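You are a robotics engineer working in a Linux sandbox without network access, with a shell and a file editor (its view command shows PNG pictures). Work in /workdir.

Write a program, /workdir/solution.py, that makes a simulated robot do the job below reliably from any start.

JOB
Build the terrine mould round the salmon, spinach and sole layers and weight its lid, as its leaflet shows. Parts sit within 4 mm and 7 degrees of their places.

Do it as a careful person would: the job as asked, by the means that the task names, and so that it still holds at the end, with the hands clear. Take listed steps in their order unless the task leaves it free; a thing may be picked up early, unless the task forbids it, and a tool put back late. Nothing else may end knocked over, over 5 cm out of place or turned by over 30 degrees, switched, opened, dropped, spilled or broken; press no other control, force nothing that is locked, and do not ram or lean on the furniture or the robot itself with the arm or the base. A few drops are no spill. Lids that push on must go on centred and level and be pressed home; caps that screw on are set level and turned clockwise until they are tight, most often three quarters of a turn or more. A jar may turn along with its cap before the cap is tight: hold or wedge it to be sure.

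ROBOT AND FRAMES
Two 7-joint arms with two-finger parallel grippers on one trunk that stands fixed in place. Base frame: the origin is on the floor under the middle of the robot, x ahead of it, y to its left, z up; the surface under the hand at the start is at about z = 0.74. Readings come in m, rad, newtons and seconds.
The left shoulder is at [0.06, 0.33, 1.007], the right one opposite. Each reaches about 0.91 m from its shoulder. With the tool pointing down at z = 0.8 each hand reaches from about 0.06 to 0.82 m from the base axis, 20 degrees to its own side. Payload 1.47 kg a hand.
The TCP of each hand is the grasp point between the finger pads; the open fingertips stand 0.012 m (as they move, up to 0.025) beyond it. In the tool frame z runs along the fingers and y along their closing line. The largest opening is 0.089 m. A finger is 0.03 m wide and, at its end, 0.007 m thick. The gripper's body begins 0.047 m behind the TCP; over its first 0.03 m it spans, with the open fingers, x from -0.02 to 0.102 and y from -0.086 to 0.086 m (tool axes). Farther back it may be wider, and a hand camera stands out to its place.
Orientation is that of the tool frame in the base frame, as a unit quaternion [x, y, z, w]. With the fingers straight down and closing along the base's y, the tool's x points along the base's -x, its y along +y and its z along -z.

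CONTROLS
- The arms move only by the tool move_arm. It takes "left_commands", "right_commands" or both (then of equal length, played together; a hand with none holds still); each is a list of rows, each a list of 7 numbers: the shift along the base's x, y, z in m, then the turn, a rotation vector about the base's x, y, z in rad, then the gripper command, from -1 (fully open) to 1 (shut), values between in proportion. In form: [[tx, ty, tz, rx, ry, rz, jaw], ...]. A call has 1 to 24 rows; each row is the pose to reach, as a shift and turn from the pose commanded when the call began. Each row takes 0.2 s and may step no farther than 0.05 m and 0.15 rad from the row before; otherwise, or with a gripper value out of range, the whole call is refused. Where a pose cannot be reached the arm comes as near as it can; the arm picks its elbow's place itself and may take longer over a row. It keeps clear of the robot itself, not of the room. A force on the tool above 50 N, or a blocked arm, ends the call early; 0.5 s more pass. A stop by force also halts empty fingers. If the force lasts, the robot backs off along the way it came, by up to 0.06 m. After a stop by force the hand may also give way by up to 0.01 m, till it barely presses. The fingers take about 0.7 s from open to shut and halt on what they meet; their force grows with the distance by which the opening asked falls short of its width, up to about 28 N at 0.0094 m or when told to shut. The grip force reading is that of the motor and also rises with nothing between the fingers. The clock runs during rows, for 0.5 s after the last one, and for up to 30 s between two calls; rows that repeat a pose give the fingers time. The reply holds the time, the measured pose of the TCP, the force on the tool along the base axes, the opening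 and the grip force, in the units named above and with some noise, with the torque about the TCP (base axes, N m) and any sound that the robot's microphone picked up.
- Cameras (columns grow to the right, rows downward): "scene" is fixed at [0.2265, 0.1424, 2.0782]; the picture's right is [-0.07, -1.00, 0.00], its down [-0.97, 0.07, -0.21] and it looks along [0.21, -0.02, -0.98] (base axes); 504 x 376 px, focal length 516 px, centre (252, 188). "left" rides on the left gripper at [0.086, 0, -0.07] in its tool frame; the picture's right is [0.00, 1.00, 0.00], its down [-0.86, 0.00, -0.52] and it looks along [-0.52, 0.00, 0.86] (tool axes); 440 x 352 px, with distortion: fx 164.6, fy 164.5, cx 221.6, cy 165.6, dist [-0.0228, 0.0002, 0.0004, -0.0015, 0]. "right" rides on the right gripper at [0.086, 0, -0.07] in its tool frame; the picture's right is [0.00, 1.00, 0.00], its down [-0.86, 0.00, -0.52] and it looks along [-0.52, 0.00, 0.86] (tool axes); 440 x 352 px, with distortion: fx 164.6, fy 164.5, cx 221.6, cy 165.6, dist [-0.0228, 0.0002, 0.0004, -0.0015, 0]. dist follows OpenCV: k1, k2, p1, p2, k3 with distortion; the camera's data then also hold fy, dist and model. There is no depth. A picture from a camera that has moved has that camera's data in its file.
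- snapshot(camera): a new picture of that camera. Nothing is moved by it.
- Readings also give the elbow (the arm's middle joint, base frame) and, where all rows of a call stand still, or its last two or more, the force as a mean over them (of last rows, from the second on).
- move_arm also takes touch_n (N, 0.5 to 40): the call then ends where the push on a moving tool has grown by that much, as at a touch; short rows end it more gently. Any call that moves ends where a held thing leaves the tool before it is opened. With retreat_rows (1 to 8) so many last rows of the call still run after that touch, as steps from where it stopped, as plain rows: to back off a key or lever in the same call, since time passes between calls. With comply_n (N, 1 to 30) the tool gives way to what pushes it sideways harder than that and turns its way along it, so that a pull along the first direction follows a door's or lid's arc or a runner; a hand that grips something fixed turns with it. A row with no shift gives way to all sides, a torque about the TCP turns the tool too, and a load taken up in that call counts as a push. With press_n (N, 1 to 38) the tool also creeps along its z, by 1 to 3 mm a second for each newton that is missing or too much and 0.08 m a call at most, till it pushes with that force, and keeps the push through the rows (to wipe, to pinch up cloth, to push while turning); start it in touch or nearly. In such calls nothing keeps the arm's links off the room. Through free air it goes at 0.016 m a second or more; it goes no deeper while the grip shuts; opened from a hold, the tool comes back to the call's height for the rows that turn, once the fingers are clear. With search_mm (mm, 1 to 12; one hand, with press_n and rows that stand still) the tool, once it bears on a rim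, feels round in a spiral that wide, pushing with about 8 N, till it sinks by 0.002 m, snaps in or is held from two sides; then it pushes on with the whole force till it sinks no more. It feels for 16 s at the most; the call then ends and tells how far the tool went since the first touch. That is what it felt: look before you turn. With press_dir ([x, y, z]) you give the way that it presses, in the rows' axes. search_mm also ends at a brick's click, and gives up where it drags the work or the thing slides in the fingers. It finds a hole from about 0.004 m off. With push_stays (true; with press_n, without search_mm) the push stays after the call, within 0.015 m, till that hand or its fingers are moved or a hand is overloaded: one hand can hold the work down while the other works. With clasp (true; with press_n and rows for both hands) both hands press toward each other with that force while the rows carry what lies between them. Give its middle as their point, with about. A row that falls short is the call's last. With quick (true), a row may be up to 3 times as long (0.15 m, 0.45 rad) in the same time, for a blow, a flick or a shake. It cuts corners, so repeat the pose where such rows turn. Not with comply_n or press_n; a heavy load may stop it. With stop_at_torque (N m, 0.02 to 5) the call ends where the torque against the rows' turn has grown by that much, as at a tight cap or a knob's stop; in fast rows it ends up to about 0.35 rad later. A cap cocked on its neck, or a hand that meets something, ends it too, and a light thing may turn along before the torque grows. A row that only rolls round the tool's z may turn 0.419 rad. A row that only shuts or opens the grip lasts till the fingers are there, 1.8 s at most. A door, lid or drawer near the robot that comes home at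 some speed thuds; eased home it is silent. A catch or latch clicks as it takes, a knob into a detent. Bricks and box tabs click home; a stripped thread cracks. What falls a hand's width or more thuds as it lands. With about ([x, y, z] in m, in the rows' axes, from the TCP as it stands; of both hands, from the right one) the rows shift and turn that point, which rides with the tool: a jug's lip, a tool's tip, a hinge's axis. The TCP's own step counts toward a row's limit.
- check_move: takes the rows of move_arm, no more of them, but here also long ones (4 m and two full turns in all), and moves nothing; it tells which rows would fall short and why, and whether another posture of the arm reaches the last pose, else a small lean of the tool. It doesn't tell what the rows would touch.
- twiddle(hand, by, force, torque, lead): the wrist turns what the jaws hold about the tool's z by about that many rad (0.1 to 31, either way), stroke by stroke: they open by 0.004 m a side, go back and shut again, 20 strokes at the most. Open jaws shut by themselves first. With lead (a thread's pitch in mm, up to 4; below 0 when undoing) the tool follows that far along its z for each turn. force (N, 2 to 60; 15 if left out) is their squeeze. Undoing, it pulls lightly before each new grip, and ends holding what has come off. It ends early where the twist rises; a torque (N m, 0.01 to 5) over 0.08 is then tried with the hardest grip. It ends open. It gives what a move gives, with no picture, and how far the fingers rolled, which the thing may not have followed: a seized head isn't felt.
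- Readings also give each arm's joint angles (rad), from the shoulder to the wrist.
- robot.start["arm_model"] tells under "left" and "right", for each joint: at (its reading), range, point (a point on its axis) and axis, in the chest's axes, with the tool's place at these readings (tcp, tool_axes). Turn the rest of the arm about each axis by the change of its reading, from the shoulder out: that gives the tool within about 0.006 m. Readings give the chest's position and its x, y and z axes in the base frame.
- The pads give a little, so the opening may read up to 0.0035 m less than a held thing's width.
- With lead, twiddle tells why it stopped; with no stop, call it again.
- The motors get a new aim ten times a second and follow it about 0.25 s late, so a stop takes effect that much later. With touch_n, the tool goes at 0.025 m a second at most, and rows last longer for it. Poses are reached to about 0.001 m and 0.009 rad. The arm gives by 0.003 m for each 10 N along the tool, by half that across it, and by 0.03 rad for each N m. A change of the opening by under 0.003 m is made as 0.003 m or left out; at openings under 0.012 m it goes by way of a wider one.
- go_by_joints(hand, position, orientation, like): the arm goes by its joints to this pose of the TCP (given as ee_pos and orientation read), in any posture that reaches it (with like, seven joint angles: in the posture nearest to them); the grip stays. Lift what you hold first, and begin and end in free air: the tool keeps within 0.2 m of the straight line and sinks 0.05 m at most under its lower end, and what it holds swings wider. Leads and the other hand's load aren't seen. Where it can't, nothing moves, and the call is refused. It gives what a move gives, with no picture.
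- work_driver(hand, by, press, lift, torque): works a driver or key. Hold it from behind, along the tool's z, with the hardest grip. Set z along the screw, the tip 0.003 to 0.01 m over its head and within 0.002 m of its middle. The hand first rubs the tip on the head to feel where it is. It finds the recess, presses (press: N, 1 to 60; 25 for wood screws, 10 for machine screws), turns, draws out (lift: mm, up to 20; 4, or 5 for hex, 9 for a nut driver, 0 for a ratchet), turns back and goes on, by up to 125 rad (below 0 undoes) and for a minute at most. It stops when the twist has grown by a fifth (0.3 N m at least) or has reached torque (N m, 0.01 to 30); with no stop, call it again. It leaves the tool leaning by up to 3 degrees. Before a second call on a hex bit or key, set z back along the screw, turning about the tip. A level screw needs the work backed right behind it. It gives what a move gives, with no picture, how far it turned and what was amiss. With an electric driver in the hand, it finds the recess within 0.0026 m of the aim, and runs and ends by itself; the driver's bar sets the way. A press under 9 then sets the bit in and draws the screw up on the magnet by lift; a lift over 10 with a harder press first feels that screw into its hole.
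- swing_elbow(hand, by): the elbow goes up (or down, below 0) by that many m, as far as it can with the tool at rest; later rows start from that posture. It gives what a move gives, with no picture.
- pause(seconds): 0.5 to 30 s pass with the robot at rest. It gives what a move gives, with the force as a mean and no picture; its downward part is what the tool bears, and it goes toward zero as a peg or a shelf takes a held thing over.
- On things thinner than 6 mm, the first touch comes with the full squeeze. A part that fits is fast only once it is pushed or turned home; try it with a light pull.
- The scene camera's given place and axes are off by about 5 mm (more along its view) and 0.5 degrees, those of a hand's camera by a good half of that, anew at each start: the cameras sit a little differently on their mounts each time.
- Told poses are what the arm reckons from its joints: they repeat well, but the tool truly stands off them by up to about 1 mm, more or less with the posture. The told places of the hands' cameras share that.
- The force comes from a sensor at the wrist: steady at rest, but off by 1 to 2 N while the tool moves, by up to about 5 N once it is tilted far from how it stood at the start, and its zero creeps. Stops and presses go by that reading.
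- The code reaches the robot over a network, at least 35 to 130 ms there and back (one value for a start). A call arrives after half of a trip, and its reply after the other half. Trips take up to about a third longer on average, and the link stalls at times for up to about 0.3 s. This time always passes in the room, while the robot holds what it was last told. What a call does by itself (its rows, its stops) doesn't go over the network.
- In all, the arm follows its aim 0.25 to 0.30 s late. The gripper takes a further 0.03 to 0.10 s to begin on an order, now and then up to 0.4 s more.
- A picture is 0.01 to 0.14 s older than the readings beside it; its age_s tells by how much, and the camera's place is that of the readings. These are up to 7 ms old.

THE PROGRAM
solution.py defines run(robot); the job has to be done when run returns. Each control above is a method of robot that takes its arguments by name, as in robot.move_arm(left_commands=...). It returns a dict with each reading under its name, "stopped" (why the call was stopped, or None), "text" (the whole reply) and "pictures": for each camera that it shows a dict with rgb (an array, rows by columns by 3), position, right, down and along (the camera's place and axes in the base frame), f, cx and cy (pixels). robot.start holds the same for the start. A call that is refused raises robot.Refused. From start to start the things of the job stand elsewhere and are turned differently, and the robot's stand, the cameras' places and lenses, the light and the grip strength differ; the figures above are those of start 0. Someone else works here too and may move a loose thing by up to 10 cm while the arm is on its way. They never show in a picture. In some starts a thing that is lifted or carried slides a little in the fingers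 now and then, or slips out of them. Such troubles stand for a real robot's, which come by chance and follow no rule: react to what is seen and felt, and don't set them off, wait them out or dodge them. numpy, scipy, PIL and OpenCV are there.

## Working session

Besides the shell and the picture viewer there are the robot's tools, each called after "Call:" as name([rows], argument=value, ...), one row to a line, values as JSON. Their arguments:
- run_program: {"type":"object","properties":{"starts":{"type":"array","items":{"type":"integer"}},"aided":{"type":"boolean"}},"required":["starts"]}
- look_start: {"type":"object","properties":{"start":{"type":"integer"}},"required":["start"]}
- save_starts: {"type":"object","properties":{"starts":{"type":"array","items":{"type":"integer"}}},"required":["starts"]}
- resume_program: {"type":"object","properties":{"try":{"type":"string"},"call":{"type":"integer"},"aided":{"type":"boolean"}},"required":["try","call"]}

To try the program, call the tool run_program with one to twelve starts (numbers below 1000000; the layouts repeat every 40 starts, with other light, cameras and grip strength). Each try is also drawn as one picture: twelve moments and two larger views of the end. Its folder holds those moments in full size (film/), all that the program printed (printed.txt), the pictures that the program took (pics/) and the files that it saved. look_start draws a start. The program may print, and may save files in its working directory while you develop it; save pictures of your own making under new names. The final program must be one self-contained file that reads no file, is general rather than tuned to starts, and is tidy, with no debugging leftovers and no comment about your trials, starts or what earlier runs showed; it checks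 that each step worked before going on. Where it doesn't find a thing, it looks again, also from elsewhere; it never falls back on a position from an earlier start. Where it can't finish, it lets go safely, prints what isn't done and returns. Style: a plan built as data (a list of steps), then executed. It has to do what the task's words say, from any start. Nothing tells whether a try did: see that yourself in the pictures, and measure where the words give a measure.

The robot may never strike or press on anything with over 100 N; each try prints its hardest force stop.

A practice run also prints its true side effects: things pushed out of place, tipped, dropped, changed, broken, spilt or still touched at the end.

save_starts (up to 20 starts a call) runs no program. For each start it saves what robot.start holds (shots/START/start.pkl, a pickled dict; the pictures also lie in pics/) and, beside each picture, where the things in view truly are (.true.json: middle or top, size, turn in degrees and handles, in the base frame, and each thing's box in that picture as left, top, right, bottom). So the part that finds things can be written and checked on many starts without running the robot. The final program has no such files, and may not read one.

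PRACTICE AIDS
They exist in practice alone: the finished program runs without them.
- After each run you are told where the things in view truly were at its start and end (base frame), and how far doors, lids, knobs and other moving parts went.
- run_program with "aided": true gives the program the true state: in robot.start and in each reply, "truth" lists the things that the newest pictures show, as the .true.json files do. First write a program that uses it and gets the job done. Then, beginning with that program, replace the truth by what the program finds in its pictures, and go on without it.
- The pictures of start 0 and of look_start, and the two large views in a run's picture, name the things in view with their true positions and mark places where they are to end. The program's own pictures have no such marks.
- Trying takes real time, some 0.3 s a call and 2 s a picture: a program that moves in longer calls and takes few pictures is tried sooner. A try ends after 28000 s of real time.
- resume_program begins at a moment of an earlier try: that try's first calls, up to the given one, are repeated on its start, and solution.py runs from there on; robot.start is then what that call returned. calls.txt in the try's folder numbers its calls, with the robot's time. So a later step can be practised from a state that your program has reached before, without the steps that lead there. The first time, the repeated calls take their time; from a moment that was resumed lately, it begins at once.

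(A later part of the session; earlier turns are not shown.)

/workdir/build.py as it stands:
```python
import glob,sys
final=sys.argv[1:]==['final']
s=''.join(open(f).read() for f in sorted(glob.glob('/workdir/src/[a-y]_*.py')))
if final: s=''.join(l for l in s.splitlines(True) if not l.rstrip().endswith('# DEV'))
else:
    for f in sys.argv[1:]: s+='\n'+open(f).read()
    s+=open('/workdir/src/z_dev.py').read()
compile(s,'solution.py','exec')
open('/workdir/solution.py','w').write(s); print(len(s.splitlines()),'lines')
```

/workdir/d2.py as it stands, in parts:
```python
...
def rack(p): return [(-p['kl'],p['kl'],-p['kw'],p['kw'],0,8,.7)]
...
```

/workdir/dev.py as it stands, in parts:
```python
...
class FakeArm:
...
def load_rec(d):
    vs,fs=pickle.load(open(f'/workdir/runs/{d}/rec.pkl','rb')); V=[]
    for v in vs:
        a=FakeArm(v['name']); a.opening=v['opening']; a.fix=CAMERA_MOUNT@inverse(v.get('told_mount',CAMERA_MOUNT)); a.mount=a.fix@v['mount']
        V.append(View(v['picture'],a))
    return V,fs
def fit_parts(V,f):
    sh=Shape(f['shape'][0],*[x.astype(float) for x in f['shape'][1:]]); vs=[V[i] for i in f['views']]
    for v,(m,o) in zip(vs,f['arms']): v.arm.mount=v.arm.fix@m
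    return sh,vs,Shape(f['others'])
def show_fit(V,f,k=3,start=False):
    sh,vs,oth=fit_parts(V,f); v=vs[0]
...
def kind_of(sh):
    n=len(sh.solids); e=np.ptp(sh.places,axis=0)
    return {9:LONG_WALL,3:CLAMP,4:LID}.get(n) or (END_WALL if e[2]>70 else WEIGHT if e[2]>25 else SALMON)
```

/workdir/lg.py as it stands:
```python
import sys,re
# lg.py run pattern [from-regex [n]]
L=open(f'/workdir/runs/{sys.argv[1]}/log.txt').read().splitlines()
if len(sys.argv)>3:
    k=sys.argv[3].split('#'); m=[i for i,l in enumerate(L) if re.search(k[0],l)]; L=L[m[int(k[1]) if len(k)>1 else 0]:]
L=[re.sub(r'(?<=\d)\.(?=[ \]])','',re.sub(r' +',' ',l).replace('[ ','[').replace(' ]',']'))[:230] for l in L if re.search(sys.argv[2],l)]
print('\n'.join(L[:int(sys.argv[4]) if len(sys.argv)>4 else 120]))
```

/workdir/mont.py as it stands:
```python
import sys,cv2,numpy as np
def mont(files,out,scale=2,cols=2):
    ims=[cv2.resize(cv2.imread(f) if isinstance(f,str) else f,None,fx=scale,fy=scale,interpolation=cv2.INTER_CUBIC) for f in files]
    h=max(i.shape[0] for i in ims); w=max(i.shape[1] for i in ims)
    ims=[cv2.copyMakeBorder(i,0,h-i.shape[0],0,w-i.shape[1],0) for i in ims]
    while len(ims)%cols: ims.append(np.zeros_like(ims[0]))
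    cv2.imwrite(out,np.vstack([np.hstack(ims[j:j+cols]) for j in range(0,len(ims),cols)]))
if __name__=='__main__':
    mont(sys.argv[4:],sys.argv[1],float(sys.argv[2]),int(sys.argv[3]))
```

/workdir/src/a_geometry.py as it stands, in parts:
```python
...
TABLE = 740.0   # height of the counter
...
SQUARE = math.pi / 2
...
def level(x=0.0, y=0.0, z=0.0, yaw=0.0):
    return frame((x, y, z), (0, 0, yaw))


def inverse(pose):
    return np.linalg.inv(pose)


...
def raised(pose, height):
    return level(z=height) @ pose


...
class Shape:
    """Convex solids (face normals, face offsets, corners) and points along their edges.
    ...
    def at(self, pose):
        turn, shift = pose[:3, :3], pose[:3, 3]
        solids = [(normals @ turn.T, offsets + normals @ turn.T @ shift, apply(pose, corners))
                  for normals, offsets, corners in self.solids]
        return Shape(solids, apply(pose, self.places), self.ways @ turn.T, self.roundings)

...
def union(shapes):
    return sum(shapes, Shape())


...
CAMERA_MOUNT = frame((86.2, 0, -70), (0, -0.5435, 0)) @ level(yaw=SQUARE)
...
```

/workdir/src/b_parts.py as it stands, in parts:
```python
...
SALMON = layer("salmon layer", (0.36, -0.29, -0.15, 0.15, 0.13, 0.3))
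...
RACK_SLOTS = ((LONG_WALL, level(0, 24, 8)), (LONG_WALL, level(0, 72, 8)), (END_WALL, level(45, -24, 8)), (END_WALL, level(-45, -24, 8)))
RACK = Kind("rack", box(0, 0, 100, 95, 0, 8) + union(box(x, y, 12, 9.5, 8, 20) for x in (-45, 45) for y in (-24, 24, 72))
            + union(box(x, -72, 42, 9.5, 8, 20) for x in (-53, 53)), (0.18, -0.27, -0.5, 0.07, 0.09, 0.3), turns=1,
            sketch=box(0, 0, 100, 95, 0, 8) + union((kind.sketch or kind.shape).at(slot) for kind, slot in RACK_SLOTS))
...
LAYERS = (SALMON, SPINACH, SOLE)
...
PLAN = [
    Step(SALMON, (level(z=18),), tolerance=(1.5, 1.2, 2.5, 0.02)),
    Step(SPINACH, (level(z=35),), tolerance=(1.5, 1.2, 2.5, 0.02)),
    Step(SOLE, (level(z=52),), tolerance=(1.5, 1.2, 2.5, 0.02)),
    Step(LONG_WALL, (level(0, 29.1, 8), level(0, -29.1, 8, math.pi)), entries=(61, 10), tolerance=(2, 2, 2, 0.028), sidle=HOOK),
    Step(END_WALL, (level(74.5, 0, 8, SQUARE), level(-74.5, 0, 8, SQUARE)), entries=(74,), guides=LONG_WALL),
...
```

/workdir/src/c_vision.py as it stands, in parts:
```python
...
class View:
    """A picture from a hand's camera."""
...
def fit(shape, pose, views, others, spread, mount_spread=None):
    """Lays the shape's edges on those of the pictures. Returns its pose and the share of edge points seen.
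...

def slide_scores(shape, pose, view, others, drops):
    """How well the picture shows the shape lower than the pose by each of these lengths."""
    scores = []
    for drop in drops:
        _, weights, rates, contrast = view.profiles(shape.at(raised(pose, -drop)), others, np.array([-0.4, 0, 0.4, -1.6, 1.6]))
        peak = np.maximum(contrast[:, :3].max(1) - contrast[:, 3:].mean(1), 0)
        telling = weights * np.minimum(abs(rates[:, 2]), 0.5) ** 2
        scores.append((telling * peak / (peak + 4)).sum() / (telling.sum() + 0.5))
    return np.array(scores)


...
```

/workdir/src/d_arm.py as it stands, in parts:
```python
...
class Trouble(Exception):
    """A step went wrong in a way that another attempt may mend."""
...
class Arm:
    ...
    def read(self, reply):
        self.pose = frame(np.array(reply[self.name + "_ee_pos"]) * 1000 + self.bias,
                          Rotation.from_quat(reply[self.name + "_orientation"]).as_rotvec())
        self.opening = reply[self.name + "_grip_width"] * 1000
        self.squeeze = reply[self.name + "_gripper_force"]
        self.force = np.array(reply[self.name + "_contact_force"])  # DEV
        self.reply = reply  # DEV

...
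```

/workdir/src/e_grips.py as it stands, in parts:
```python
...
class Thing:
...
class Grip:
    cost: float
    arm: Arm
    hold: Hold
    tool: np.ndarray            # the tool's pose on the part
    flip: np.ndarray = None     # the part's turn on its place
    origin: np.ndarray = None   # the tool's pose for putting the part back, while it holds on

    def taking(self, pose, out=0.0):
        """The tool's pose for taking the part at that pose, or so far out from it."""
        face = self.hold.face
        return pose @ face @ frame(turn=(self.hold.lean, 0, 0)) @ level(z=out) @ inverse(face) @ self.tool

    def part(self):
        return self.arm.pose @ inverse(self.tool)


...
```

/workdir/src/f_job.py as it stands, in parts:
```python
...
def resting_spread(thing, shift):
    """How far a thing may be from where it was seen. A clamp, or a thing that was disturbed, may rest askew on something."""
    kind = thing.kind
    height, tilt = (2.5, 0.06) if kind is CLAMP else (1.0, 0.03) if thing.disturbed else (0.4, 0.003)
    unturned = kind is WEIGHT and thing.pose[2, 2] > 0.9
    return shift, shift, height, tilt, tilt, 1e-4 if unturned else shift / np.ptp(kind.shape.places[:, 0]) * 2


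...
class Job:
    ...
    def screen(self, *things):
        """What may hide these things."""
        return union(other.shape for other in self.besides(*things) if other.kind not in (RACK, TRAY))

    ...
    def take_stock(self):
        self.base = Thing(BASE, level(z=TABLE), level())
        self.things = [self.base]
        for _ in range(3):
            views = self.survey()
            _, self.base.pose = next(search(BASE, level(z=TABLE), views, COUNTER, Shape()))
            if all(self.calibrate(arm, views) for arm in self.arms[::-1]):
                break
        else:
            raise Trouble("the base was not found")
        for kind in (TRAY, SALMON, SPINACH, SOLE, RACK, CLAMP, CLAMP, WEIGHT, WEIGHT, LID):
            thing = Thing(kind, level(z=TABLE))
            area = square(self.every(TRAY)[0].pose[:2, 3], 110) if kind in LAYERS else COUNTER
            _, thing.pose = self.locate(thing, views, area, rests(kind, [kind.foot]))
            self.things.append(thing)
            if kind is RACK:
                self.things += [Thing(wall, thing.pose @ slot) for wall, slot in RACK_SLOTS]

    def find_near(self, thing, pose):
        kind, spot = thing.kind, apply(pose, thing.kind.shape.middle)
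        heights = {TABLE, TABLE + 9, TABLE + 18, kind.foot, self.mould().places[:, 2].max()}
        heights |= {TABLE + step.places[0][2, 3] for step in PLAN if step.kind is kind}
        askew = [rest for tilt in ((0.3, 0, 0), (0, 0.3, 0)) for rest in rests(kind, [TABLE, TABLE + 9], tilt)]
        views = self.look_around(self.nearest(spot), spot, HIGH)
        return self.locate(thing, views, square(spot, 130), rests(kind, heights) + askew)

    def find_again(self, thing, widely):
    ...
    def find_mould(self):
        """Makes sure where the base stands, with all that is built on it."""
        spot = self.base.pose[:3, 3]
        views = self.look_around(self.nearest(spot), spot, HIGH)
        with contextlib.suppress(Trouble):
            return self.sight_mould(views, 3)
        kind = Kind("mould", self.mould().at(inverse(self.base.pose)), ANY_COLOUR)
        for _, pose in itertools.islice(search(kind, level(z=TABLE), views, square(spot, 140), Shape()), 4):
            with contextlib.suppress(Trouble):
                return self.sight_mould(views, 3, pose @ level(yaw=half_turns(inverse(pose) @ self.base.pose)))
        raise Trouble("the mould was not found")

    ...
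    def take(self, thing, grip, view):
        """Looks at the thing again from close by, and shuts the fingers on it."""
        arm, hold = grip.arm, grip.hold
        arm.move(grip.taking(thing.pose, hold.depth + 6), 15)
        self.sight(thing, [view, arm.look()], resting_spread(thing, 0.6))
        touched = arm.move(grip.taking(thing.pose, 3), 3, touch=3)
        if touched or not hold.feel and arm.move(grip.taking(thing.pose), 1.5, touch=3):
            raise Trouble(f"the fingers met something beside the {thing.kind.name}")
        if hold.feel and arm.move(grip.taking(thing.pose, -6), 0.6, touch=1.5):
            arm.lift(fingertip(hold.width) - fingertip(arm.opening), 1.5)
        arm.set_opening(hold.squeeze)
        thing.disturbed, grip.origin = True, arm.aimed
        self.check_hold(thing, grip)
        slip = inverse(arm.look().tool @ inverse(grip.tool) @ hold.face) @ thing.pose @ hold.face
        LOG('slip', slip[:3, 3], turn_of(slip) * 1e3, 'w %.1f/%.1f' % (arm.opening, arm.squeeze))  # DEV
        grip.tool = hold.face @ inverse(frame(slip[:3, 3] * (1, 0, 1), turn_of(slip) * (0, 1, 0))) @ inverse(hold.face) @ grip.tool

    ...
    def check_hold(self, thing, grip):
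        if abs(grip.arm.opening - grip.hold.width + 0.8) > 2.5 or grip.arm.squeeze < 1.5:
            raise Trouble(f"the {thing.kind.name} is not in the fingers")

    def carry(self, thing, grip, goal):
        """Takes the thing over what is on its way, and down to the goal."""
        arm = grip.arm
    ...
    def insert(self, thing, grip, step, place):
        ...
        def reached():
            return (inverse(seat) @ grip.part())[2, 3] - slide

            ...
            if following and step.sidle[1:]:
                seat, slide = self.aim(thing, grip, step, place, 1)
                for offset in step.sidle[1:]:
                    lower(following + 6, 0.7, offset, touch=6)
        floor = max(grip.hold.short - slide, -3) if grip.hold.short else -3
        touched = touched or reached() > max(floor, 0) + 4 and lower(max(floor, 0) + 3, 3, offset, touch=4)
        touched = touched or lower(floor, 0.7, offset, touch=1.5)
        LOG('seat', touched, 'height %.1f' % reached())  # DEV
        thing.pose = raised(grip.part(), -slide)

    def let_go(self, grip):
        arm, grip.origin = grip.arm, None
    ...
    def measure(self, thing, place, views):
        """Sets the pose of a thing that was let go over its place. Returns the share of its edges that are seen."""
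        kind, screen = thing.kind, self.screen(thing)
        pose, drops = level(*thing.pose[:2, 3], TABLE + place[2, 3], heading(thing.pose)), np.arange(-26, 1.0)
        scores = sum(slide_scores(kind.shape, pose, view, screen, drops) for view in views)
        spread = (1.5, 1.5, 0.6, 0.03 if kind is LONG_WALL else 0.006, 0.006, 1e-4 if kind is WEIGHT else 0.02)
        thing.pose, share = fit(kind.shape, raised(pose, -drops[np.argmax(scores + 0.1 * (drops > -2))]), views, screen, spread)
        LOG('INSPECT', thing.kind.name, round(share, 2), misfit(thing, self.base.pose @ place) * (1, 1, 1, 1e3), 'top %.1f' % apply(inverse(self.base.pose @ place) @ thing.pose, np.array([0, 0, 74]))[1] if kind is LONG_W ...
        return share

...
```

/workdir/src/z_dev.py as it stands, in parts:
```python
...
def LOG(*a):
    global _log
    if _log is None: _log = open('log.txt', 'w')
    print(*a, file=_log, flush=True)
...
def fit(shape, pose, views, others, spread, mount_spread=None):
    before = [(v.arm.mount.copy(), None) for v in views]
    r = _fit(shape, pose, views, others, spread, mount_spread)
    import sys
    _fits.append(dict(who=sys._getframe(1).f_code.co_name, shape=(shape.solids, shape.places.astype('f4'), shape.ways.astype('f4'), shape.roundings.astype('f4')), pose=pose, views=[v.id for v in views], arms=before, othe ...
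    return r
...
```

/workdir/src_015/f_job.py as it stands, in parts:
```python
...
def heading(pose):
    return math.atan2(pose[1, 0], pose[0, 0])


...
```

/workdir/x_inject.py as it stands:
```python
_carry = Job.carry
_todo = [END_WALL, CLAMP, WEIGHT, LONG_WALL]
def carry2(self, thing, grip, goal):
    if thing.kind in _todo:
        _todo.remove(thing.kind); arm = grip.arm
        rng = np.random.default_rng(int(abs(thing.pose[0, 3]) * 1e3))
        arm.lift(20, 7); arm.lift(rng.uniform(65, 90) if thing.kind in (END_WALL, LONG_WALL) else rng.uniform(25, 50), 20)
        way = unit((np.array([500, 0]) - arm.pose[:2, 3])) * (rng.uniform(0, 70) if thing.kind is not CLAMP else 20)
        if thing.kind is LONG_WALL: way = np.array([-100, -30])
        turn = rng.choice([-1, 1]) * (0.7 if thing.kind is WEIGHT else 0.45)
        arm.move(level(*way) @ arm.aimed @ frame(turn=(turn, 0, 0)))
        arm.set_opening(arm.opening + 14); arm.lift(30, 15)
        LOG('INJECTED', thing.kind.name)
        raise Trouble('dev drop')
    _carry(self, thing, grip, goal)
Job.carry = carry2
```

```bash
cd /workdir && python3 lg.py 019_start22 '^(?!  (look|off|candidate|move|joints))' 'CHOOSE weight#0' 60 | cut -c1-170; echo; python3 lg.py 019_start23 'entry|CHOOSE|seat' | cut -c1-120; for s in 19 25; do python3 lg.py 019_start$s 'TROUBLE|locate|sight|CHOOSE' | grep -B3 -A4 TROUBLE; done
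```

```text
CHOOSE weight [750.8 -112.8 739.8] [-37.5 0 79] right cost 0.6 tilt -10 depth 23 lean 0.0 at [0 0 30]
sight weight [752.6 -113 739.9] [1.8 -0.2 0.1] [-0.3 -0.8 0] 0.99
sight weight [752.5 -113 739.9] [-0 -0 -0] [-0.1 -0.4 -0] 0.59
slip [0.1 -0.2 -0.1] [-2.3 0 1] w 36.8/20.3
load weight -0.5 0.85/0.18
mould [589.8 15.9 740.3] [-0.3 -0.5 0.5] [0.8 0.2 -3.4] 0.77
guide [0.2 -0.1 0.7 3.9] 0.94
load weight -0.5 0.66/0.17
mould [590.2 16.3 739.7] [0.5 -0.3 -0.6] [-0.5 1.7 -2.5] 0.77
guide [0.2 0.1 0.7 3.8] 1.0
entry 20 (0, 0) None height 16.5
seat True height 0.0
mould [590.1 16.1 740.1] [-0.2 0.1 0.4] [-2.7 -1.9 7.2] 0.74
INSPECT weight 0.7 [-0 -0.5 -0.2 3.2] 0.0 0.77/0.74

CHOOSE weight [751.8 80.5 739.8] [37.5 0 79] left cost 1.6 tilt 15 depth 23 lean 0.0 at [0 0 30]
sight weight [752.2 80.4 739.8] [0.4 -0.1 -0.1] [0 0.2 0] 1.0
sight weight [751.9 80.5 739.5] [-0.3 0.1 -0.2] [0.1 0.2 -0] 0.68
slip [-0.1 -0.1 0.3] [-2.5 -2.4 -0.4] w 38.0/20.8
load weight -0.5 0.59/0.21
mould [589.4 16.5 739.9] [0.4 0.7 -0.2] [3.3 -0.3 -2.4] 0.78
guide [0.1 -0.3 0.6 3.6] 0.66
load weight 0.0 0.63/0.30
mould [589.4 16.3 739.3] [-0.2 -0 -0.5] [0.1 -0.1 2.1] 0.77
guide [-0.1 -0.3 0.6 3.5] 0.69
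entry 20 (0, 0) None height 16.6
seat True height -0.6
mould [589.4 16.3 739.8] [-0 -0 0.4] [-2.4 0.1 0.3] 0.78
INSPECT weight 0.42 [0.3 -0.7 11.1 2.2] -11.0 0.80/0.67
TROUBLE the weight is not seen in its place
mould [589.6 16.2 738.9] [-0.1 -0.2 -0.8] [1.9 -0.4 0.2] 0.67
locate weight [590.2 54.4 831.7] tilt 4 15 0.51

CHOOSE weight [590 55.4 816.7] [37.5 0 79] left cost 0.1 tilt 5 depth 23 lean 0.0 at [0 0 30]
sight weight [590.1 55.4 816.6] [0.1 0 -0.1] [-0 -1.9 0] 0.96
sight weight [590.1 55.5 816.9] [-0 0.1 0.2] [3.8 1.8 -0] 0.57
slip [-0.1 0 -0.4] [1.3 6 -0.4] w 37.3/21.3
load weight -0.5 0.57/0.22
mould [589.5 16.6 739.3] [0.4 0.1 0.4] [-1.6 0.4 1] 0.61
guide [0 0.2 0.5 3.5] 0.65
load weight -0.5 0.50/0.17
mould [590 16.5 739.2] [-0.1 -0.5 -0.1] [-0.2 -0.1 -1.8] 0.62
guide [0.1 0.3 0.4 3.5] 0.77
entry 20 (0, 0) None height 16.9
seat True height -0.3
mould [589.6 16.3 739.6] [-0.1 0.4 0.4] [0.5 0.6 0] 0.67
INSPECT weight 0.51 [-0.8 -0.5 3.2 0.6] -3.0 0.81/0.64

CHOOSE weight [590.4 53.1 821.9] [37.5 0 79] left cost 0.0 tilt 0 depth 23 lean 0.0 at [0 0 30]
sight weight [591.5 52.7 821.7] [1 -0.3 -0.1] [4.9 -7.6 0] 0.59
sight weight [591.2 52.9 821.4] [-0.2 0.1 -0.4] [0.7 4.1 -0] 0.48
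slip [0.1 0.3 0.6] [1.4 1.2 5.3] w 38.0/20.5
load weight 0.0 0.54/0.54
mould [590.7 16.5 740] [0.1 -1.1 0.3] [0.7 -2.2 6.3] 0.62
guide [-0 0.1 0.4 3.8] 0.95
load weight 3.0 0.55/0.48
mould [590.2 16.4 739.8] [-0 0.5 -0.1] [-0.4 0 -3.5] 0.65
guide [-0 0.1 0.4 4.6] 0.85
entry 20 (0, 0) None height 16.7
seat True height 0.7

CHOOSE salmon layer [488.5 -135.1 744.2] [0 0 18] left cost 0.2 tilt 0 depth 14.5 lean 0.0 at [0 0 17]
entry 0 (0, 0) None height 2.9
seat True height -0.2
CHOOSE spinach layer [567.4 -133.8 744] [0 0 35] left cost 2.7 tilt 0 depth 14.5 lean 0.0 at [0 0 17]
entry 0 (0, 0) None height 3.6
seat True height -0.9
CHOOSE spinach layer [526.7 82 778.7] [0 0 35] left cost 0.0 tilt 0 depth 14.5 lean 0.0 at [0 0 17]
entry 0 (0, 0) None height 3.8
seat True height 1.6
CHOOSE spinach layer [527 85.3 775.4] [0 0 35] left cost 0.0 tilt 0 depth 14.5 lean 0.0 at [0 0 17]
entry 0 (0, 0) None height 3.1
seat True height 0.1
CHOOSE sole layer [409.6 -136.5 744.4] [0 0 52] left cost 0.2 tilt 0 depth 14.5 lean 0.0 at [0 0 17]
entry 0 (0, 0) None height 3.2
seat True height 0.2
CHOOSE long wall [520.3 313 748.4] [0 29.1 8] left cost 0.9 tilt 0 depth 17 lean 0.0 at [0 0 74]
entry 61 (0, 0) False height 16.2
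entry 10 (0, 0) None height 6.2
seat False height 5.7
CHOOSE long wall [568.3 312.9 748.4] [0 -29.1 8] left cost 0.9 tilt 0 depth 17 lean 0.0 at [0 0 74]
entry 61 (0, 0) False height 16.5
entry 10 (0, 0) None height 7.5
seat False height 6.6
CHOOSE end wall [472.3 358 748.1] [-74.5 0 8] left cost 0.8 tilt 0 depth 23 lean 0.0 at [0 0 74]
entry 74 (0, 0) None height 71.0
seat False height 12.4
CHOOSE end wall [472.2 268 748.4] [74.5 0 8] left cost 0.9 tilt 0 depth 23 lean 0.0 at [0 0 74]
entry 74 (0, 0) None height 70.6
seat False height 12.5
CHOOSE clamp [326 53 743.6] [-74.5 0 60] left cost 0.0 tilt 0 depth 21 lean 0 at [0 0 34]
entry 22 (0, 0) None height 18.5
seat True height 0.8
CHOOSE clamp [337.8 189.8 740.4] [74.5 0 60] left cost 0.1 tilt 0 depth 21 lean 0 at [0 0 34]
entry 22 (0, 0) None height 18.5
seat True height 0.8
CHOOSE lid [399.9 70.1 740.2] [0 0 69] left cost 0.0 tilt 0 depth 24 lean 0.0 at [0 0 38]
entry 25 (0, 0) False height 19.1
entry 13 (0, 0) None height 9.6
seat True height 0.5
CHOOSE weight [634.1 350.1 739.9] [-37.5 0 79] left cost 0.6 tilt 5 depth 23 lean 0.0 at [0 0 30]
entry 20 (0, 0) None height 16.4
seat True height -1.0
CHOOSE weight [646.8 140.3 740.2] [37.5 0 79] left cost 1.1 tilt 15 depth 23 lean 0.0 at [0 0 30]
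entry 20 (0, 0) None height 16.3
seat True height -1.0
CHOOSE weight [692.7 -37.8 740] [37.5 0 79] right cost 0.1 tilt 0 depth 23 lean 0.0 at [0 0 30]
sight weight [693.3 -37.2 739.9] [0.6 0.6 -0.1] [-0 0.5 -0] 0.89
sight weight [693.3 -37.1 739.9] [-0 0 -0.1] [-0 0.5 -0] 0.05
TROUBLE the weight is not where it was
locate weight [667 6.3 754.3] tilt 1 0 0.66
CHOOSE weight [666.7 6.4 740.4] [37.5 0 79] left cost 0.2 tilt 0 depth 23 lean 0.0 at [0 0 30]
sight weight [666.7 5.5 740.2] [-0.1 -0.9 -0.1] [-4.7 6.2 0] 0.9
sight weight [666.6 5.6 740] [-0.1 0 -0.3] [-0.2 -3.8 0] 0.79
CHOOSE sole layer [502.5 -244.7 744.5] [0 0 52] right cost 0.0 tilt 0 depth 14.5 lean 0.0 at [0 0 17]
sight sole layer [502.9 -244.7 744.2] [0.4 0.1 -0.4] [0.1 -0.1 -3] 0.99
sight sole layer [502.9 -244.7 744.1] [0 0 -0.1] [0.4 -0.1 -0.1] 0.1
TROUBLE the sole layer is not where it was
locate sole layer [559.4 -227.3 752.7] tilt 1 92 0.6
CHOOSE sole layer [559.5 -227.3 744.2] [0 0 52] right cost 0.0 tilt 0 depth 14.5 lean 0.0 at [0 0 17]
sight sole layer [559.7 -227.7 744.1] [0.2 -0.4 -0.1] [6.5 -9.3 0.4] 0.98
sight sole layer [559.4 -227.5 744.2] [-0.2 0.2 0.1] [-5.5 9.8 -1.5] 0.9
```

```bash
cd /workdir && python3 lg.py 019_start23 '^(?!  (look|off|candidate|move|joints))' 'CHOOSE salmon#0' 50 | cut -c1-170; cat > w2.py <<'E'
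import glob,re,sys,collections,numpy as np
D=collections.defaultdict(list)
for f in sorted(sum((glob.glob(f'runs/{p}*/log.txt') for p in sys.argv[1:]),[])):
    for l in open(f):
        if l.startswith('INSPECT'):
            m=re.match(r'INSPECT ([a-z ]+) ([\d.]+) \[(.*?)\].*? (-?[\d.]+) ([\d.]+)/([\d.]+)',l)
            D[m.group(1)].append((f[5:-8],float(m.group(2)),*map(float,m.group(3).split()),float(m.group(4))))
np.set_printoptions(precision=2,suppress=True,linewidth=200)
for k,v in D.items():
    a=np.array([x[1:] for x in v]); print(k,len(a),'pcts 2/50/98',*np.percentile(a,[2,50,98],axis=0).T)
    for x in v:
        if x[1]<0.52 or x[4]>1.8 or abs(x[2])>1.5 or abs(x[3])>1.2: print('    ',x)
E
python3 w2.py 016 019
```

```text
CHOOSE salmon layer [488.5 -135.1 744.2] [0 0 18] left cost 0.2 tilt 0 depth 14.5 lean 0.0 at [0 0 17]
sight salmon layer [487.6 -136.1 744] [-0.9 -1 -0.3] [0 -0.1 -15.1] 0.99
sight salmon layer [487.5 -136.1 743.9] [-0.1 0 -0.1] [0.3 0.1 -0.1] 0.96
slip [0.1 -0.4 -0.3] [1.4 1.2 0.5] w 46.5/3.9
load salmon layer 4.5 0.67/0.33
mould [527.2 82.6 740.4] [-0 -0 0.5] [-1 1.2 -0.5] 0.6
load salmon layer 5.0 0.74/0.48
mould [527.3 82.5 740.1] [-0.1 -0.1 -0.3] [0 -0.5 0.4] 0.63
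entry 0 (0, 0) None height 2.9
seat True height -0.2
mould [527.4 82.4 740] [-0.1 -0.2 -0.1] [-0.6 -0.7 0.1] 0.68
INSPECT salmon layer 0.85 [0.5 0.2 0 0.8] 0.0 1.39/1.28

CHOOSE spinach layer [567.4 -133.8 744] [0 0 35] left cost 2.7 tilt 0 depth 14.5 lean 0.0 at [0 0 17]
sight spinach layer [565.4 -135.8 743.6] [-2 -2.1 -0.4] [-0 -0.1 -5.5] 0.67
sight spinach layer [565.6 -135.7 743.1] [0.2 0.2 -0.5] [0 -0.2 -0.9] 0.92
slip [0.1 -0.1 -0.4] [-2.8 -2.2 -0.4] w 46.5/4.9
load spinach layer 0.5 0.67/0.34
mould [528.1 82.7 739.9] [0.2 -0.6 -0.1] [0.6 1.5 3.5] 0.56
load spinach layer 0.5 0.71/0.30
mould [527.7 82.8 740.1] [0.2 0.4 0.2] [-0.1 -0.3 -3.8] 0.64
entry 0 (0, 0) None height 3.6
seat True height -0.9
mould [527.4 82.9 739.7] [0 0.3 -0.4] [0.1 0 -0.4] 0.66
INSPECT spinach layer 0.51 [-0.8 0.7 3.9 3.9] -4.0 1.17/0.95

CHOOSE spinach layer [526.7 82 778.7] [0 0 35] left cost 0.0 tilt 0 depth 14.5 lean 0.0 at [0 0 17]
sight spinach layer [527.2 80.5 777.3] [0.5 -1.5 -1.4] [13.7 -8.5 1.4] 0.7
sight spinach layer [527.3 80.1 776.2] [0.1 -0.4 -1] [-1.1 0.7 -1.6] 0.87
slip [0.1 0.3 -0.1] [2.7 0.8 2.4] w 46.5/5.2
load spinach layer 0.5 0.60/0.50
mould [527.3 82.5 740.1] [-0.4 0.1 0.3] [0 0.2 1.8] 0.74
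load spinach layer 0.5 0.59/0.52
mould [527.3 82.4 740.1] [-0 0 0] [0 -0.4 -1.1] 0.57
entry 0 (0, 0) None height 3.8
seat True height 1.6
mould [527.4 82.6 740.1] [0.2 -0.2 -0] [0 -0.1 0.7] 0.67
INSPECT spinach layer 0.75 [2.7 0.2 0.3 0.5] -6.0 1.07/1.03

CHOOSE spinach layer [527 85.3 775.4] [0 0 35] left cost 0.0 tilt 0 depth 14.5 lean 0.0 at [0 0 17]
sight spinach layer [527.4 85.4 775] [0.3 0.1 -0.4] [0.4 -15.1 0.9] 0.88
sight spinach layer [527.1 85.7 775.2] [-0.3 0.3 0.3] [-11.1 7.9 -2.1] 0.92
slip [-0.2 0.3 -0.7] [0.3 0.6 2.7] w 46.5/5.2
load spinach layer 0.5 0.65/0.55
mould [527 82.3 740.3] [-0.3 0.4 0.2] [-0.1 0.7 -0.6] 0.7
load spinach layer 0.5 0.62/0.54
mould [527.3 82.5 740.2] [0.1 -0.3 -0.1] [0.1 -0.3 1.7] 0.66
entry 0 (0, 0) None height 3.1
seat True height 0.1
mould [527.5 82.4 739.9] [-0.1 -0.2 -0.3] [-0.2 -0.7 -1.8] 0.65
salmon layer 24 pcts 2/50/98 [0.77 0.84 0.91] [-0.57  0.25  0.91] [-0.81  0.    0.35] [-0.36  0.2   0.45] [1.08 3.25 9.81] [-1.  0.  0.]
spinach layer 26 pcts 2/50/98 [0.56 0.79 0.92] [-1.25  0.2   2.  ] [-0.75  0.1   0.55] [-0.5  0.1  2.3] [0.75 4.1  9.55] [-5.  0.  0.]
     ('019_start23', 0.51, -0.8, 0.7, 3.9, 3.9, -4.0)
     ('019_start23', 0.75, 2.7, 0.2, 0.3, 0.5, -6.0)
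sole layer 25 pcts 2/50/98 [0.52 0.66 0.75] [-0.65  0.5   1.15] [-1.11 -0.3   1.15] [-1.05 -0.5  -0.2 ] [ 1.29  4.6  11.35] [0. 0. 0.]
     ('016_start8', 0.63, -0.1, -1.3, -0.3, 6.4, 0.0)
     ('019_start17', 0.47, 0.7, 1.1, -0.2, 3.9, 0.0)
long wall 73 pcts 2/50/98 [0.6  0.71 0.78] [-0.66  0.2   1.17] [-0.86  0.3   1.46] [-0.8   0.    1.16] [ 1.64  7.1  20.72] [-2.  0.  0.]
     ('016_start10', 0.72, 0.3, 1.4, 0.2, 16.7, 0.0)
     ('016_start10', 0.67, 0.1, 1.3, 0.0, 15.4, 0.0)
     ('016_start11', 0.69, 0.0, 1.4, -0.2, 11.8, -1.0)
     ('016_start14', 0.71, 0.1, 1.5, -0.2, 18.9, 0.0)
     ('019_start22', 0.66, 0.5, 1.5, -0.4, 18.9, 0.0)
     ('019_start24', 0.71, -0.4, -0.0, 7.3, 5.1, -7.0)
     ('019_start25', 0.74, -0.4, -1.5, 0.5, 26.7, 0.0)
end wall 49 pcts 2/50/98 [0.73 0.89 0.98] [-1.2   0.2   1.12] [-1.11 -0.1   1.19] [-1.1   0.1   2.36] [0.8  3.6  9.87] [-6. -1.  0.]
     ('019_start25', 0.89, -1.1, -0.5, 1.9, 14.0, -2.0)
     ('019_start25', 0.79, -1.0, 0.2, 6.2, 5.9, -5.0)
     ('019_start26', 0.85, -0.5, 0.1, 2.2, 2.4, -3.0)
     ('019_start28', 0.45, 0.3, 3.3, -0.1, 4.7, -6.0)
     ('019_start31', 0.92, 0.6, -1.3, 0.3, 8.9, -1.0)
     ('019_start8', 0.87, 1.6, -0.3, 0.4, 7.4, 0.0)
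clamp 43 pcts 2/50/98 [0.76 0.85 0.95] [-0.7  0.   0.8] [-1.15 -0.1   0.73] [-0.5   0.5   1.62] [0.58 3.8  8.96] [-1.16 -1.    0.  ]
     ('019_start19', 0.81, -0.2, -1.4, 0.3, 4.0, -1.0)
lid 21 pcts 2/50/98 [0.69 0.82 0.87] [-0.5   0.1   1.12] [-0.72 -0.1   0.96] [-0.56  0.3   0.96] [1.4  4.   7.76] [-1.  0.  0.]
weight 45 pcts 2/50/98 [0.5  0.72 0.91] [-1.02  0.1   2.13] [-1.44 -0.4   0.91] [-1.21 -0.2   4.15] [0.58 1.5  3.54] [-7.48  0.    0.  ]
     ('016_start1', 0.64, 2.0, 0.9, -0.2, 1.4, 0.0)
     ('016_start10', 0.58, 1.9, -0.3, -0.2, 0.9, -2.0)
     ('016_start16', 0.53, 3.1, 0.5, 2.4, 1.3, -3.0)
     ('016_start16', 0.76, 2.0, 0.5, -0.2, 0.7, 0.0)
     ('019_start22', 0.42, 0.3, -0.7, 11.1, 2.2, -11.0)
     ('019_start22', 0.51, -0.8, -0.5, 3.2, 0.6, -3.0)
     ('019_start23', 0.75, 0.3, -1.4, -0.5, 2.4, 0.0)
     ('019_start27', 0.72, -0.1, -1.7, -0.3, 2.5, 0.0)
     ('019_start27', 0.91, -0.3, -1.3, -0.3, 2.1, 0.0)
```

```bash
cd /workdir && cat > w3.py <<'E'
from dev import *
from multiprocessing import Pool
def job(d):
    V,fs=load_rec(d); out=[]
    for n,f in enumerate(fs):
        if f['who']!='measure': continue
        sh,vs,oth=fit_parts(V,f); k=kind_of(sh)
        zs=[TABLE+p[2,3] for s in PLAN for p in s.places if s.kind is k or (k is SALMON and s.kind in LAYERS)]
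        z=f['pose'][2,3]; z0=max(x for x in zs if x<=z+.01)
        res=[]
        for dz in sorted({0,round(z-z0)}|({4,10} if 0 else set())):
            p=f['pose'].copy(); p[2,3]=z0+dz
            q,s=fit(sh,p,vs,oth,f['spread']); res.append('dz %d: z %.1f sh %.2f'%(dz,q[2,3]-z0,s))
        if z-z0>1.5: out.append(f'{d} #{n} {k.name} '+' | '.join(res))
    return out
ds=[p.split('/')[1] for p in sorted(glob.glob('runs/01[569]*/rec.pkl'))]
with Pool(8) as P:
    for o in P.imap(job,ds):
        for l in o: print(l)
E
nproc; time python3 w3.py
```

```text
2
Still running in the background as job /tmp/bash_jobs.1000/0f33de4cf1e8 (pid 5971).
```

```bash
cd /workdir && cat /tmp/bash_jobs.1000/0f33de4cf1e8/stdout; free -m; kill -- -$(cat /tmp/bash_jobs.1000/0f33de4cf1e8/pid); sleep 2; python3 - <<'E'
s=open('dev.py').read()
s=s.replace("""    vs,fs=pickle.load(open(f'/workdir/runs/{d}/rec.pkl','rb')); V=[]
    for v in vs:
        a=FakeArm(v['name']); a.opening=v['opening']; a.fix=CAMERA_MOUNT@inverse(v.get('told_mount',CAMERA_MOUNT)); a.mount=a.fix@v['mount']
        V.append(View(v['picture'],a))
    return V,fs""","""    vs,fs=pickle.load(open(f'/workdir/runs/{d}/rec.pkl','rb'))
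    class Lazy(dict):
        def __len__(s): return len(vs)
        def __getitem__(s,i):
            if isinstance(i,slice): return [s[k] for k in range(*i.indices(len(vs)))]
            if i not in s:
                v=vs[i]; a=FakeArm(v['name']); a.opening=v['opening']; a.fix=CAMERA_MOUNT@inverse(v.get('told_mount',CAMERA_MOUNT)); a.mount=a.fix@v['mount']
                s[i]=View(v['picture'],a)
            return dict.__getitem__(s,i)
    return Lazy(),fs""")
open('dev.py','w').write(s)
s=open('w3.py').read()
s=s.replace("        sh,vs,oth=fit_parts(V,f); k=kind_of(sh)\n","        k=kind_of(Shape(f['shape'][0],*f['shape'][1:]))\n").replace("        res=[]\n","        res=[]\n        if z-z0<1.5: continue\n        sh,vs,oth=fit_parts(V,f)\n")
s=s[:s.index('with Pool')]+"for d in ds:\n    for l in job(d): print(l,flush=True)\n"
open('w3.py','w').write(s)
E
export OMP_NUM_THREADS=1; time timeout 500 python3 w3.py
```

```text
2
               total        used        free      shared  buff/cache   available
Mem:            3984        3634         379          13         189         350
Swap:              0           0           0
016_start11 #81 end wall dz 0: z 0.1 sh 0.91 | dz 2: z 1.5 sh 0.80
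016_start16 #129 weight dz 0: z -0.2 sh 0.72 | dz 3: z 2.8 sh 0.53
016_start8 #76 end wall dz 0: z 0.3 sh 0.72 | dz 2: z 1.5 sh 0.90
019_start22 #163 weight dz 0: z -0.3 sh 0.67 | dz 11: z 10.8 sh 0.42
019_start22 #201 weight dz 0: z -0.4 sh 0.66 | dz 3: z 2.9 sh 0.51
019_start23 #51 salmon layer dz 0: z -0.2 sh 0.83 | dz 4: z 3.7 sh 0.51
019_start24 #132 long wall dz 0: z -1.4 sh 0.63 | dz 7: z 7.5 sh 0.71
019_start25 #136 end wall dz 0: z -0.2 sh 0.91 | dz 5: z 5.3 sh 0.79
019_start25 #148 end wall dz 0: z 0.2 sh 0.94 | dz 2: z 1.2 sh 0.89
019_start26 #92 end wall dz 0: z 0.7 sh 0.99 | dz 3: z 2.2 sh 0.85
019_start27 #135 end wall dz 0: z -0.0 sh 0.81 | dz 2: z 1.6 sh 0.83
019_start28 #481 end wall dz 0: z 0.5 sh 0.92 | dz 2: z 1.7 sh 0.93
019_start31 #92 end wall dz 0: z 0.3 sh 0.92 | dz 2: z 1.5 sh 0.84
real	0m5.616s
user	0m3.804s
sys	0m1.120s
```

```bash
cd /workdir && cat d9.py; cat > w4.py <<'E'
from dev import *
LOADED=RACK.shape+union(k.shape.at(s) for k,s in RACK_SLOTS)
for d in [p.split('/')[1] for p in sorted(glob.glob('runs/01[69]*/rec.pkl'))]:
    V,fs=load_rec(d)
    F=[f for f in fs if f['who']=='locate' and len(f['shape'][0])==len(RACK.shape.solids) and np.ptp(f['shape'][1][:,0])>195 and np.ptp(f['shape'][1][:,1])>180]
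    if not F: print(d,'none'); continue
    f=max(F,key=lambda f:f['result'][1]); sh,vs,oth=fit_parts(V,f); o=[]
    for shape in (LOADED,RACK.sketch):
        o.append([round(fit(shape,f['result'][0]@level(yaw=k*SQUARE),vs,oth,f['spread'])[1],2) for k in range(4)])
    print(d,[round(g['result'][1],2) for g in F],*np.array(o),flush=True)
E
export OMP_NUM_THREADS=1; time timeout 550 python3 w4.py
```

```text
from dev import *
import t5,os
from multiprocessing import Pool
def work(run):
    i=int(run.split('start')[1])%40
    V=load_rec(run)[0]; views=V[:6]
    for v in views: v.arm.mount=[w for w in V[12:] if w.arm.name==v.arm.name][0].arm.mount if any(w.arm.name==v.arm.name for w in V[12:]) else v.arm.mount
    job=Job.__new__(Job); job.survey=lambda:views; job.arms=[0]; T=t5.layout(i); t0=time.time()
    def cal(arm,vs):
        job.base.pose,_=fit(BASE.shape,job.base.pose,vs,Shape(),(5,5,.3,.002,.002,.04)); return True
    job.calibrate=cal; job.take_stock(); out=run+' '
    for t in job.things:
        c=[o for o in T if o.kind is t.kind]
        if not c: continue
        o=min(c,key=lambda o:np.linalg.norm(o.shape.middle-t.shape.middle)); e=np.linalg.norm(apply(o.pose,o.kind.shape.middle)-apply(t.pose,t.kind.shape.middle))
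        a=0 if t.kind is WEIGHT else abs(np.degrees(wrapped(heading(o.pose)-heading(t.pose),math.pi))); tl=np.degrees(np.arccos(min(1,o.pose[:3,2]@t.pose[:3,2])))
        out+=f"{t.kind.name[:2]}{e:.0f}/{a:.0f}"+('<<<%.0f'%tl if e>5 or a>4 or tl>10 else '')+' '
    return out+'%.0fs'%(time.time()-t0)
if __name__=='__main__':
    runs=sorted(os.path.basename(os.path.dirname(f)) for p in sys.argv[1:] for f in glob.glob(f'runs/{p}*/rec.pkl'))
    for o in Pool(2).imap(work,runs): print(o,flush=True)
016_start1 none
016_start10 none
016_start11 none
016_start13 none
016_start14 none
016_start15 none
016_start16 none
016_start3 none
016_start4 none
016_start6 none
016_start7 none
016_start8 none
019_start17 [np.float64(0.55), np.float64(0.3), np.float64(0.27)] [0.64 0.24 0.42 0.23] [0.72 0.33 0.53 0.28]
019_start19 [np.float64(0.64), np.float64(0.39), np.float64(0.25)] [0.71 0.26 0.44 0.29] [0.77 0.35 0.5  0.32]
019_start22 [np.float64(0.61), np.float64(0.37), np.float64(0.35)] [0.67 0.27 0.46 0.25] [0.76 0.36 0.58 0.33]
019_start23 [np.float64(0.52), np.float64(0.29), np.float64(0.34)] [0.66 0.24 0.41 0.25] [0.73 0.32 0.5  0.26]
019_start24 [np.float64(0.69), np.float64(0.38), np.float64(0.42)] [0.73 0.3  0.5  0.3 ] [0.82 0.4  0.62 0.35]
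019_start25 [np.float64(0.55), np.float64(0.29), np.float64(0.31)] [0.68 0.26 0.46 0.27] [0.76 0.34 0.57 0.32]
019_start26 [np.float64(0.64), np.float64(0.3), np.float64(0.41)] [0.65 0.26 0.43 0.26] [0.72 0.32 0.5  0.27]
019_start27 [np.float64(0.58), np.float64(0.33), np.float64(0.36)] [0.71 0.29 0.47 0.28] [0.78 0.37 0.58 0.34]
019_start28 [np.float64(0.49), np.float64(0.37), np.float64(0.39)] [0.43 0.26 0.71 0.28] [0.5  0.31 0.76 0.32]
019_start30 [np.float64(0.64), np.float64(0.33), np.float64(0.31)] [0.65 0.25 0.43 0.26] [0.75 0.37 0.55 0.33]
019_start31 [np.float64(0.56), np.float64(0.36), np.float64(0.32)] [0.63 0.23 0.44 0.23] [0.71 0.32 0.55 0.29]
019_start8 [np.float64(0.67), np.float64(0.43), np.float64(0.32)] [0.74 0.27 0.46 0.28] [0.81 0.37 0.55 0.33]
real	2m12.822s
user	1m58.173s
sys	0m15.790s
```

```bash
cd /workdir && cp -r src src_019 && python3 - <<'E'
def sub(p,a,b):
    s=open(p).read(); assert s.count(a)==1,(p,a,s.count(a)); open(p,'w').write(s.replace(a,b))
J='src/f_job.py'
sub(J,"""            if kind is RACK:
                self.things += [Thing(wall, thing.pose @ slot) for wall, slot in RACK_SLOTS]
""","""            if kind is RACK:
                self.find_walls(thing, views)

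    def find_walls(self, rack, views):
        \"\"\"The rack looks much the same from each side; the walls that stand in it tell how it is turned.\"\"\"
        loaded = RACK.shape + union(wall.shape.at(slot) for wall, slot in RACK_SLOTS)
        rack.pose, _ = best_fit(loaded, [rack.pose @ level(yaw=k * SQUARE) for k in range(4)], views, self.screen(rack),
                                resting_spread(rack, 3))
        LOG('rack', rack.pose[:3, 3], round(np.degrees(heading(rack.pose))), _)  # DEV
        self.things += [Thing(wall, rack.pose @ slot) for wall, slot in RACK_SLOTS]
""")
sub('src/c_vision.py',"""def slide_scores(""","""def best_fit(shape, poses, views, others, spread):
    return max((fit(shape, pose, views, others, spread) for pose in poses), key=lambda match: match[1])


def slide_scores(""")
sub(J,"""        thing.pose, share = fit(kind.shape, raised(pose, -drops[np.argmax(scores + 0.1 * (drops > -2))]), views, screen, spread)
""","""        thing.pose, share = best_fit(kind.shape, [raised(pose, -drop) for drop in {0, drops[scores.argmax()]}], views, screen, spread)
""")
sub(J,"""        thing.disturbed, grip.origin = True, arm.aimed
""","""        thing.disturbed, grip.origin, grip.opening = True, arm.aimed, arm.opening
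""")
sub(J,"""            raise Trouble(f"the {thing.kind.name} is not in the fingers")
""","""            raise Trouble(f"the {thing.kind.name} is not in the fingers")
        if grip.arm.opening < 0.92 * grip.opening:
            raise Trouble(f"the {thing.kind.name} has slid to the fingertips")
""")
sub('src/e_grips.py',"""while it holds on
""","""while it holds on
    opening: float = 0.0        # as the fingers shut on the part
""")
sub(J,"""            with contextlib.suppress(Trouble):
                self.check_hold(thing, grip)
                self.carry(thing, grip, raised(grip.origin, 30))
""","""            grip.opening = 0.0
            with contextlib.suppress(Trouble):
                self.check_hold(thing, grip)
                if np.linalg.norm((grip.arm.pose - grip.origin)[:2, 3]) > 3:
                    self.carry(thing, grip, raised(grip.origin, 40))
""")
sub(J,"""        thing.pose = raised(grip.part(), -slide)

    def let_go""","""        if reached() + slide > grip.hold.depth + 3:
            raise Trouble(f"the {thing.kind.name} sticks")
        thing.pose = raised(grip.part(), -slide)

    def let_go""")
sub('src/z_dev.py',"who=sys._getframe(1).f_code.co_name","who=(sys._getframe(3) if sys._getframe(1).f_code.co_name=='<genexpr>' else sys._getframe(1)).f_code.co_name")
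E
sed -i 's/_todo = \[END_WALL, CLAMP, WEIGHT, LONG_WALL\]/_todo = [END_WALL, CLAMP, WEIGHT]/' x_inject.py; python3 build.py x_inject.py
```

```text
1278 lines
```

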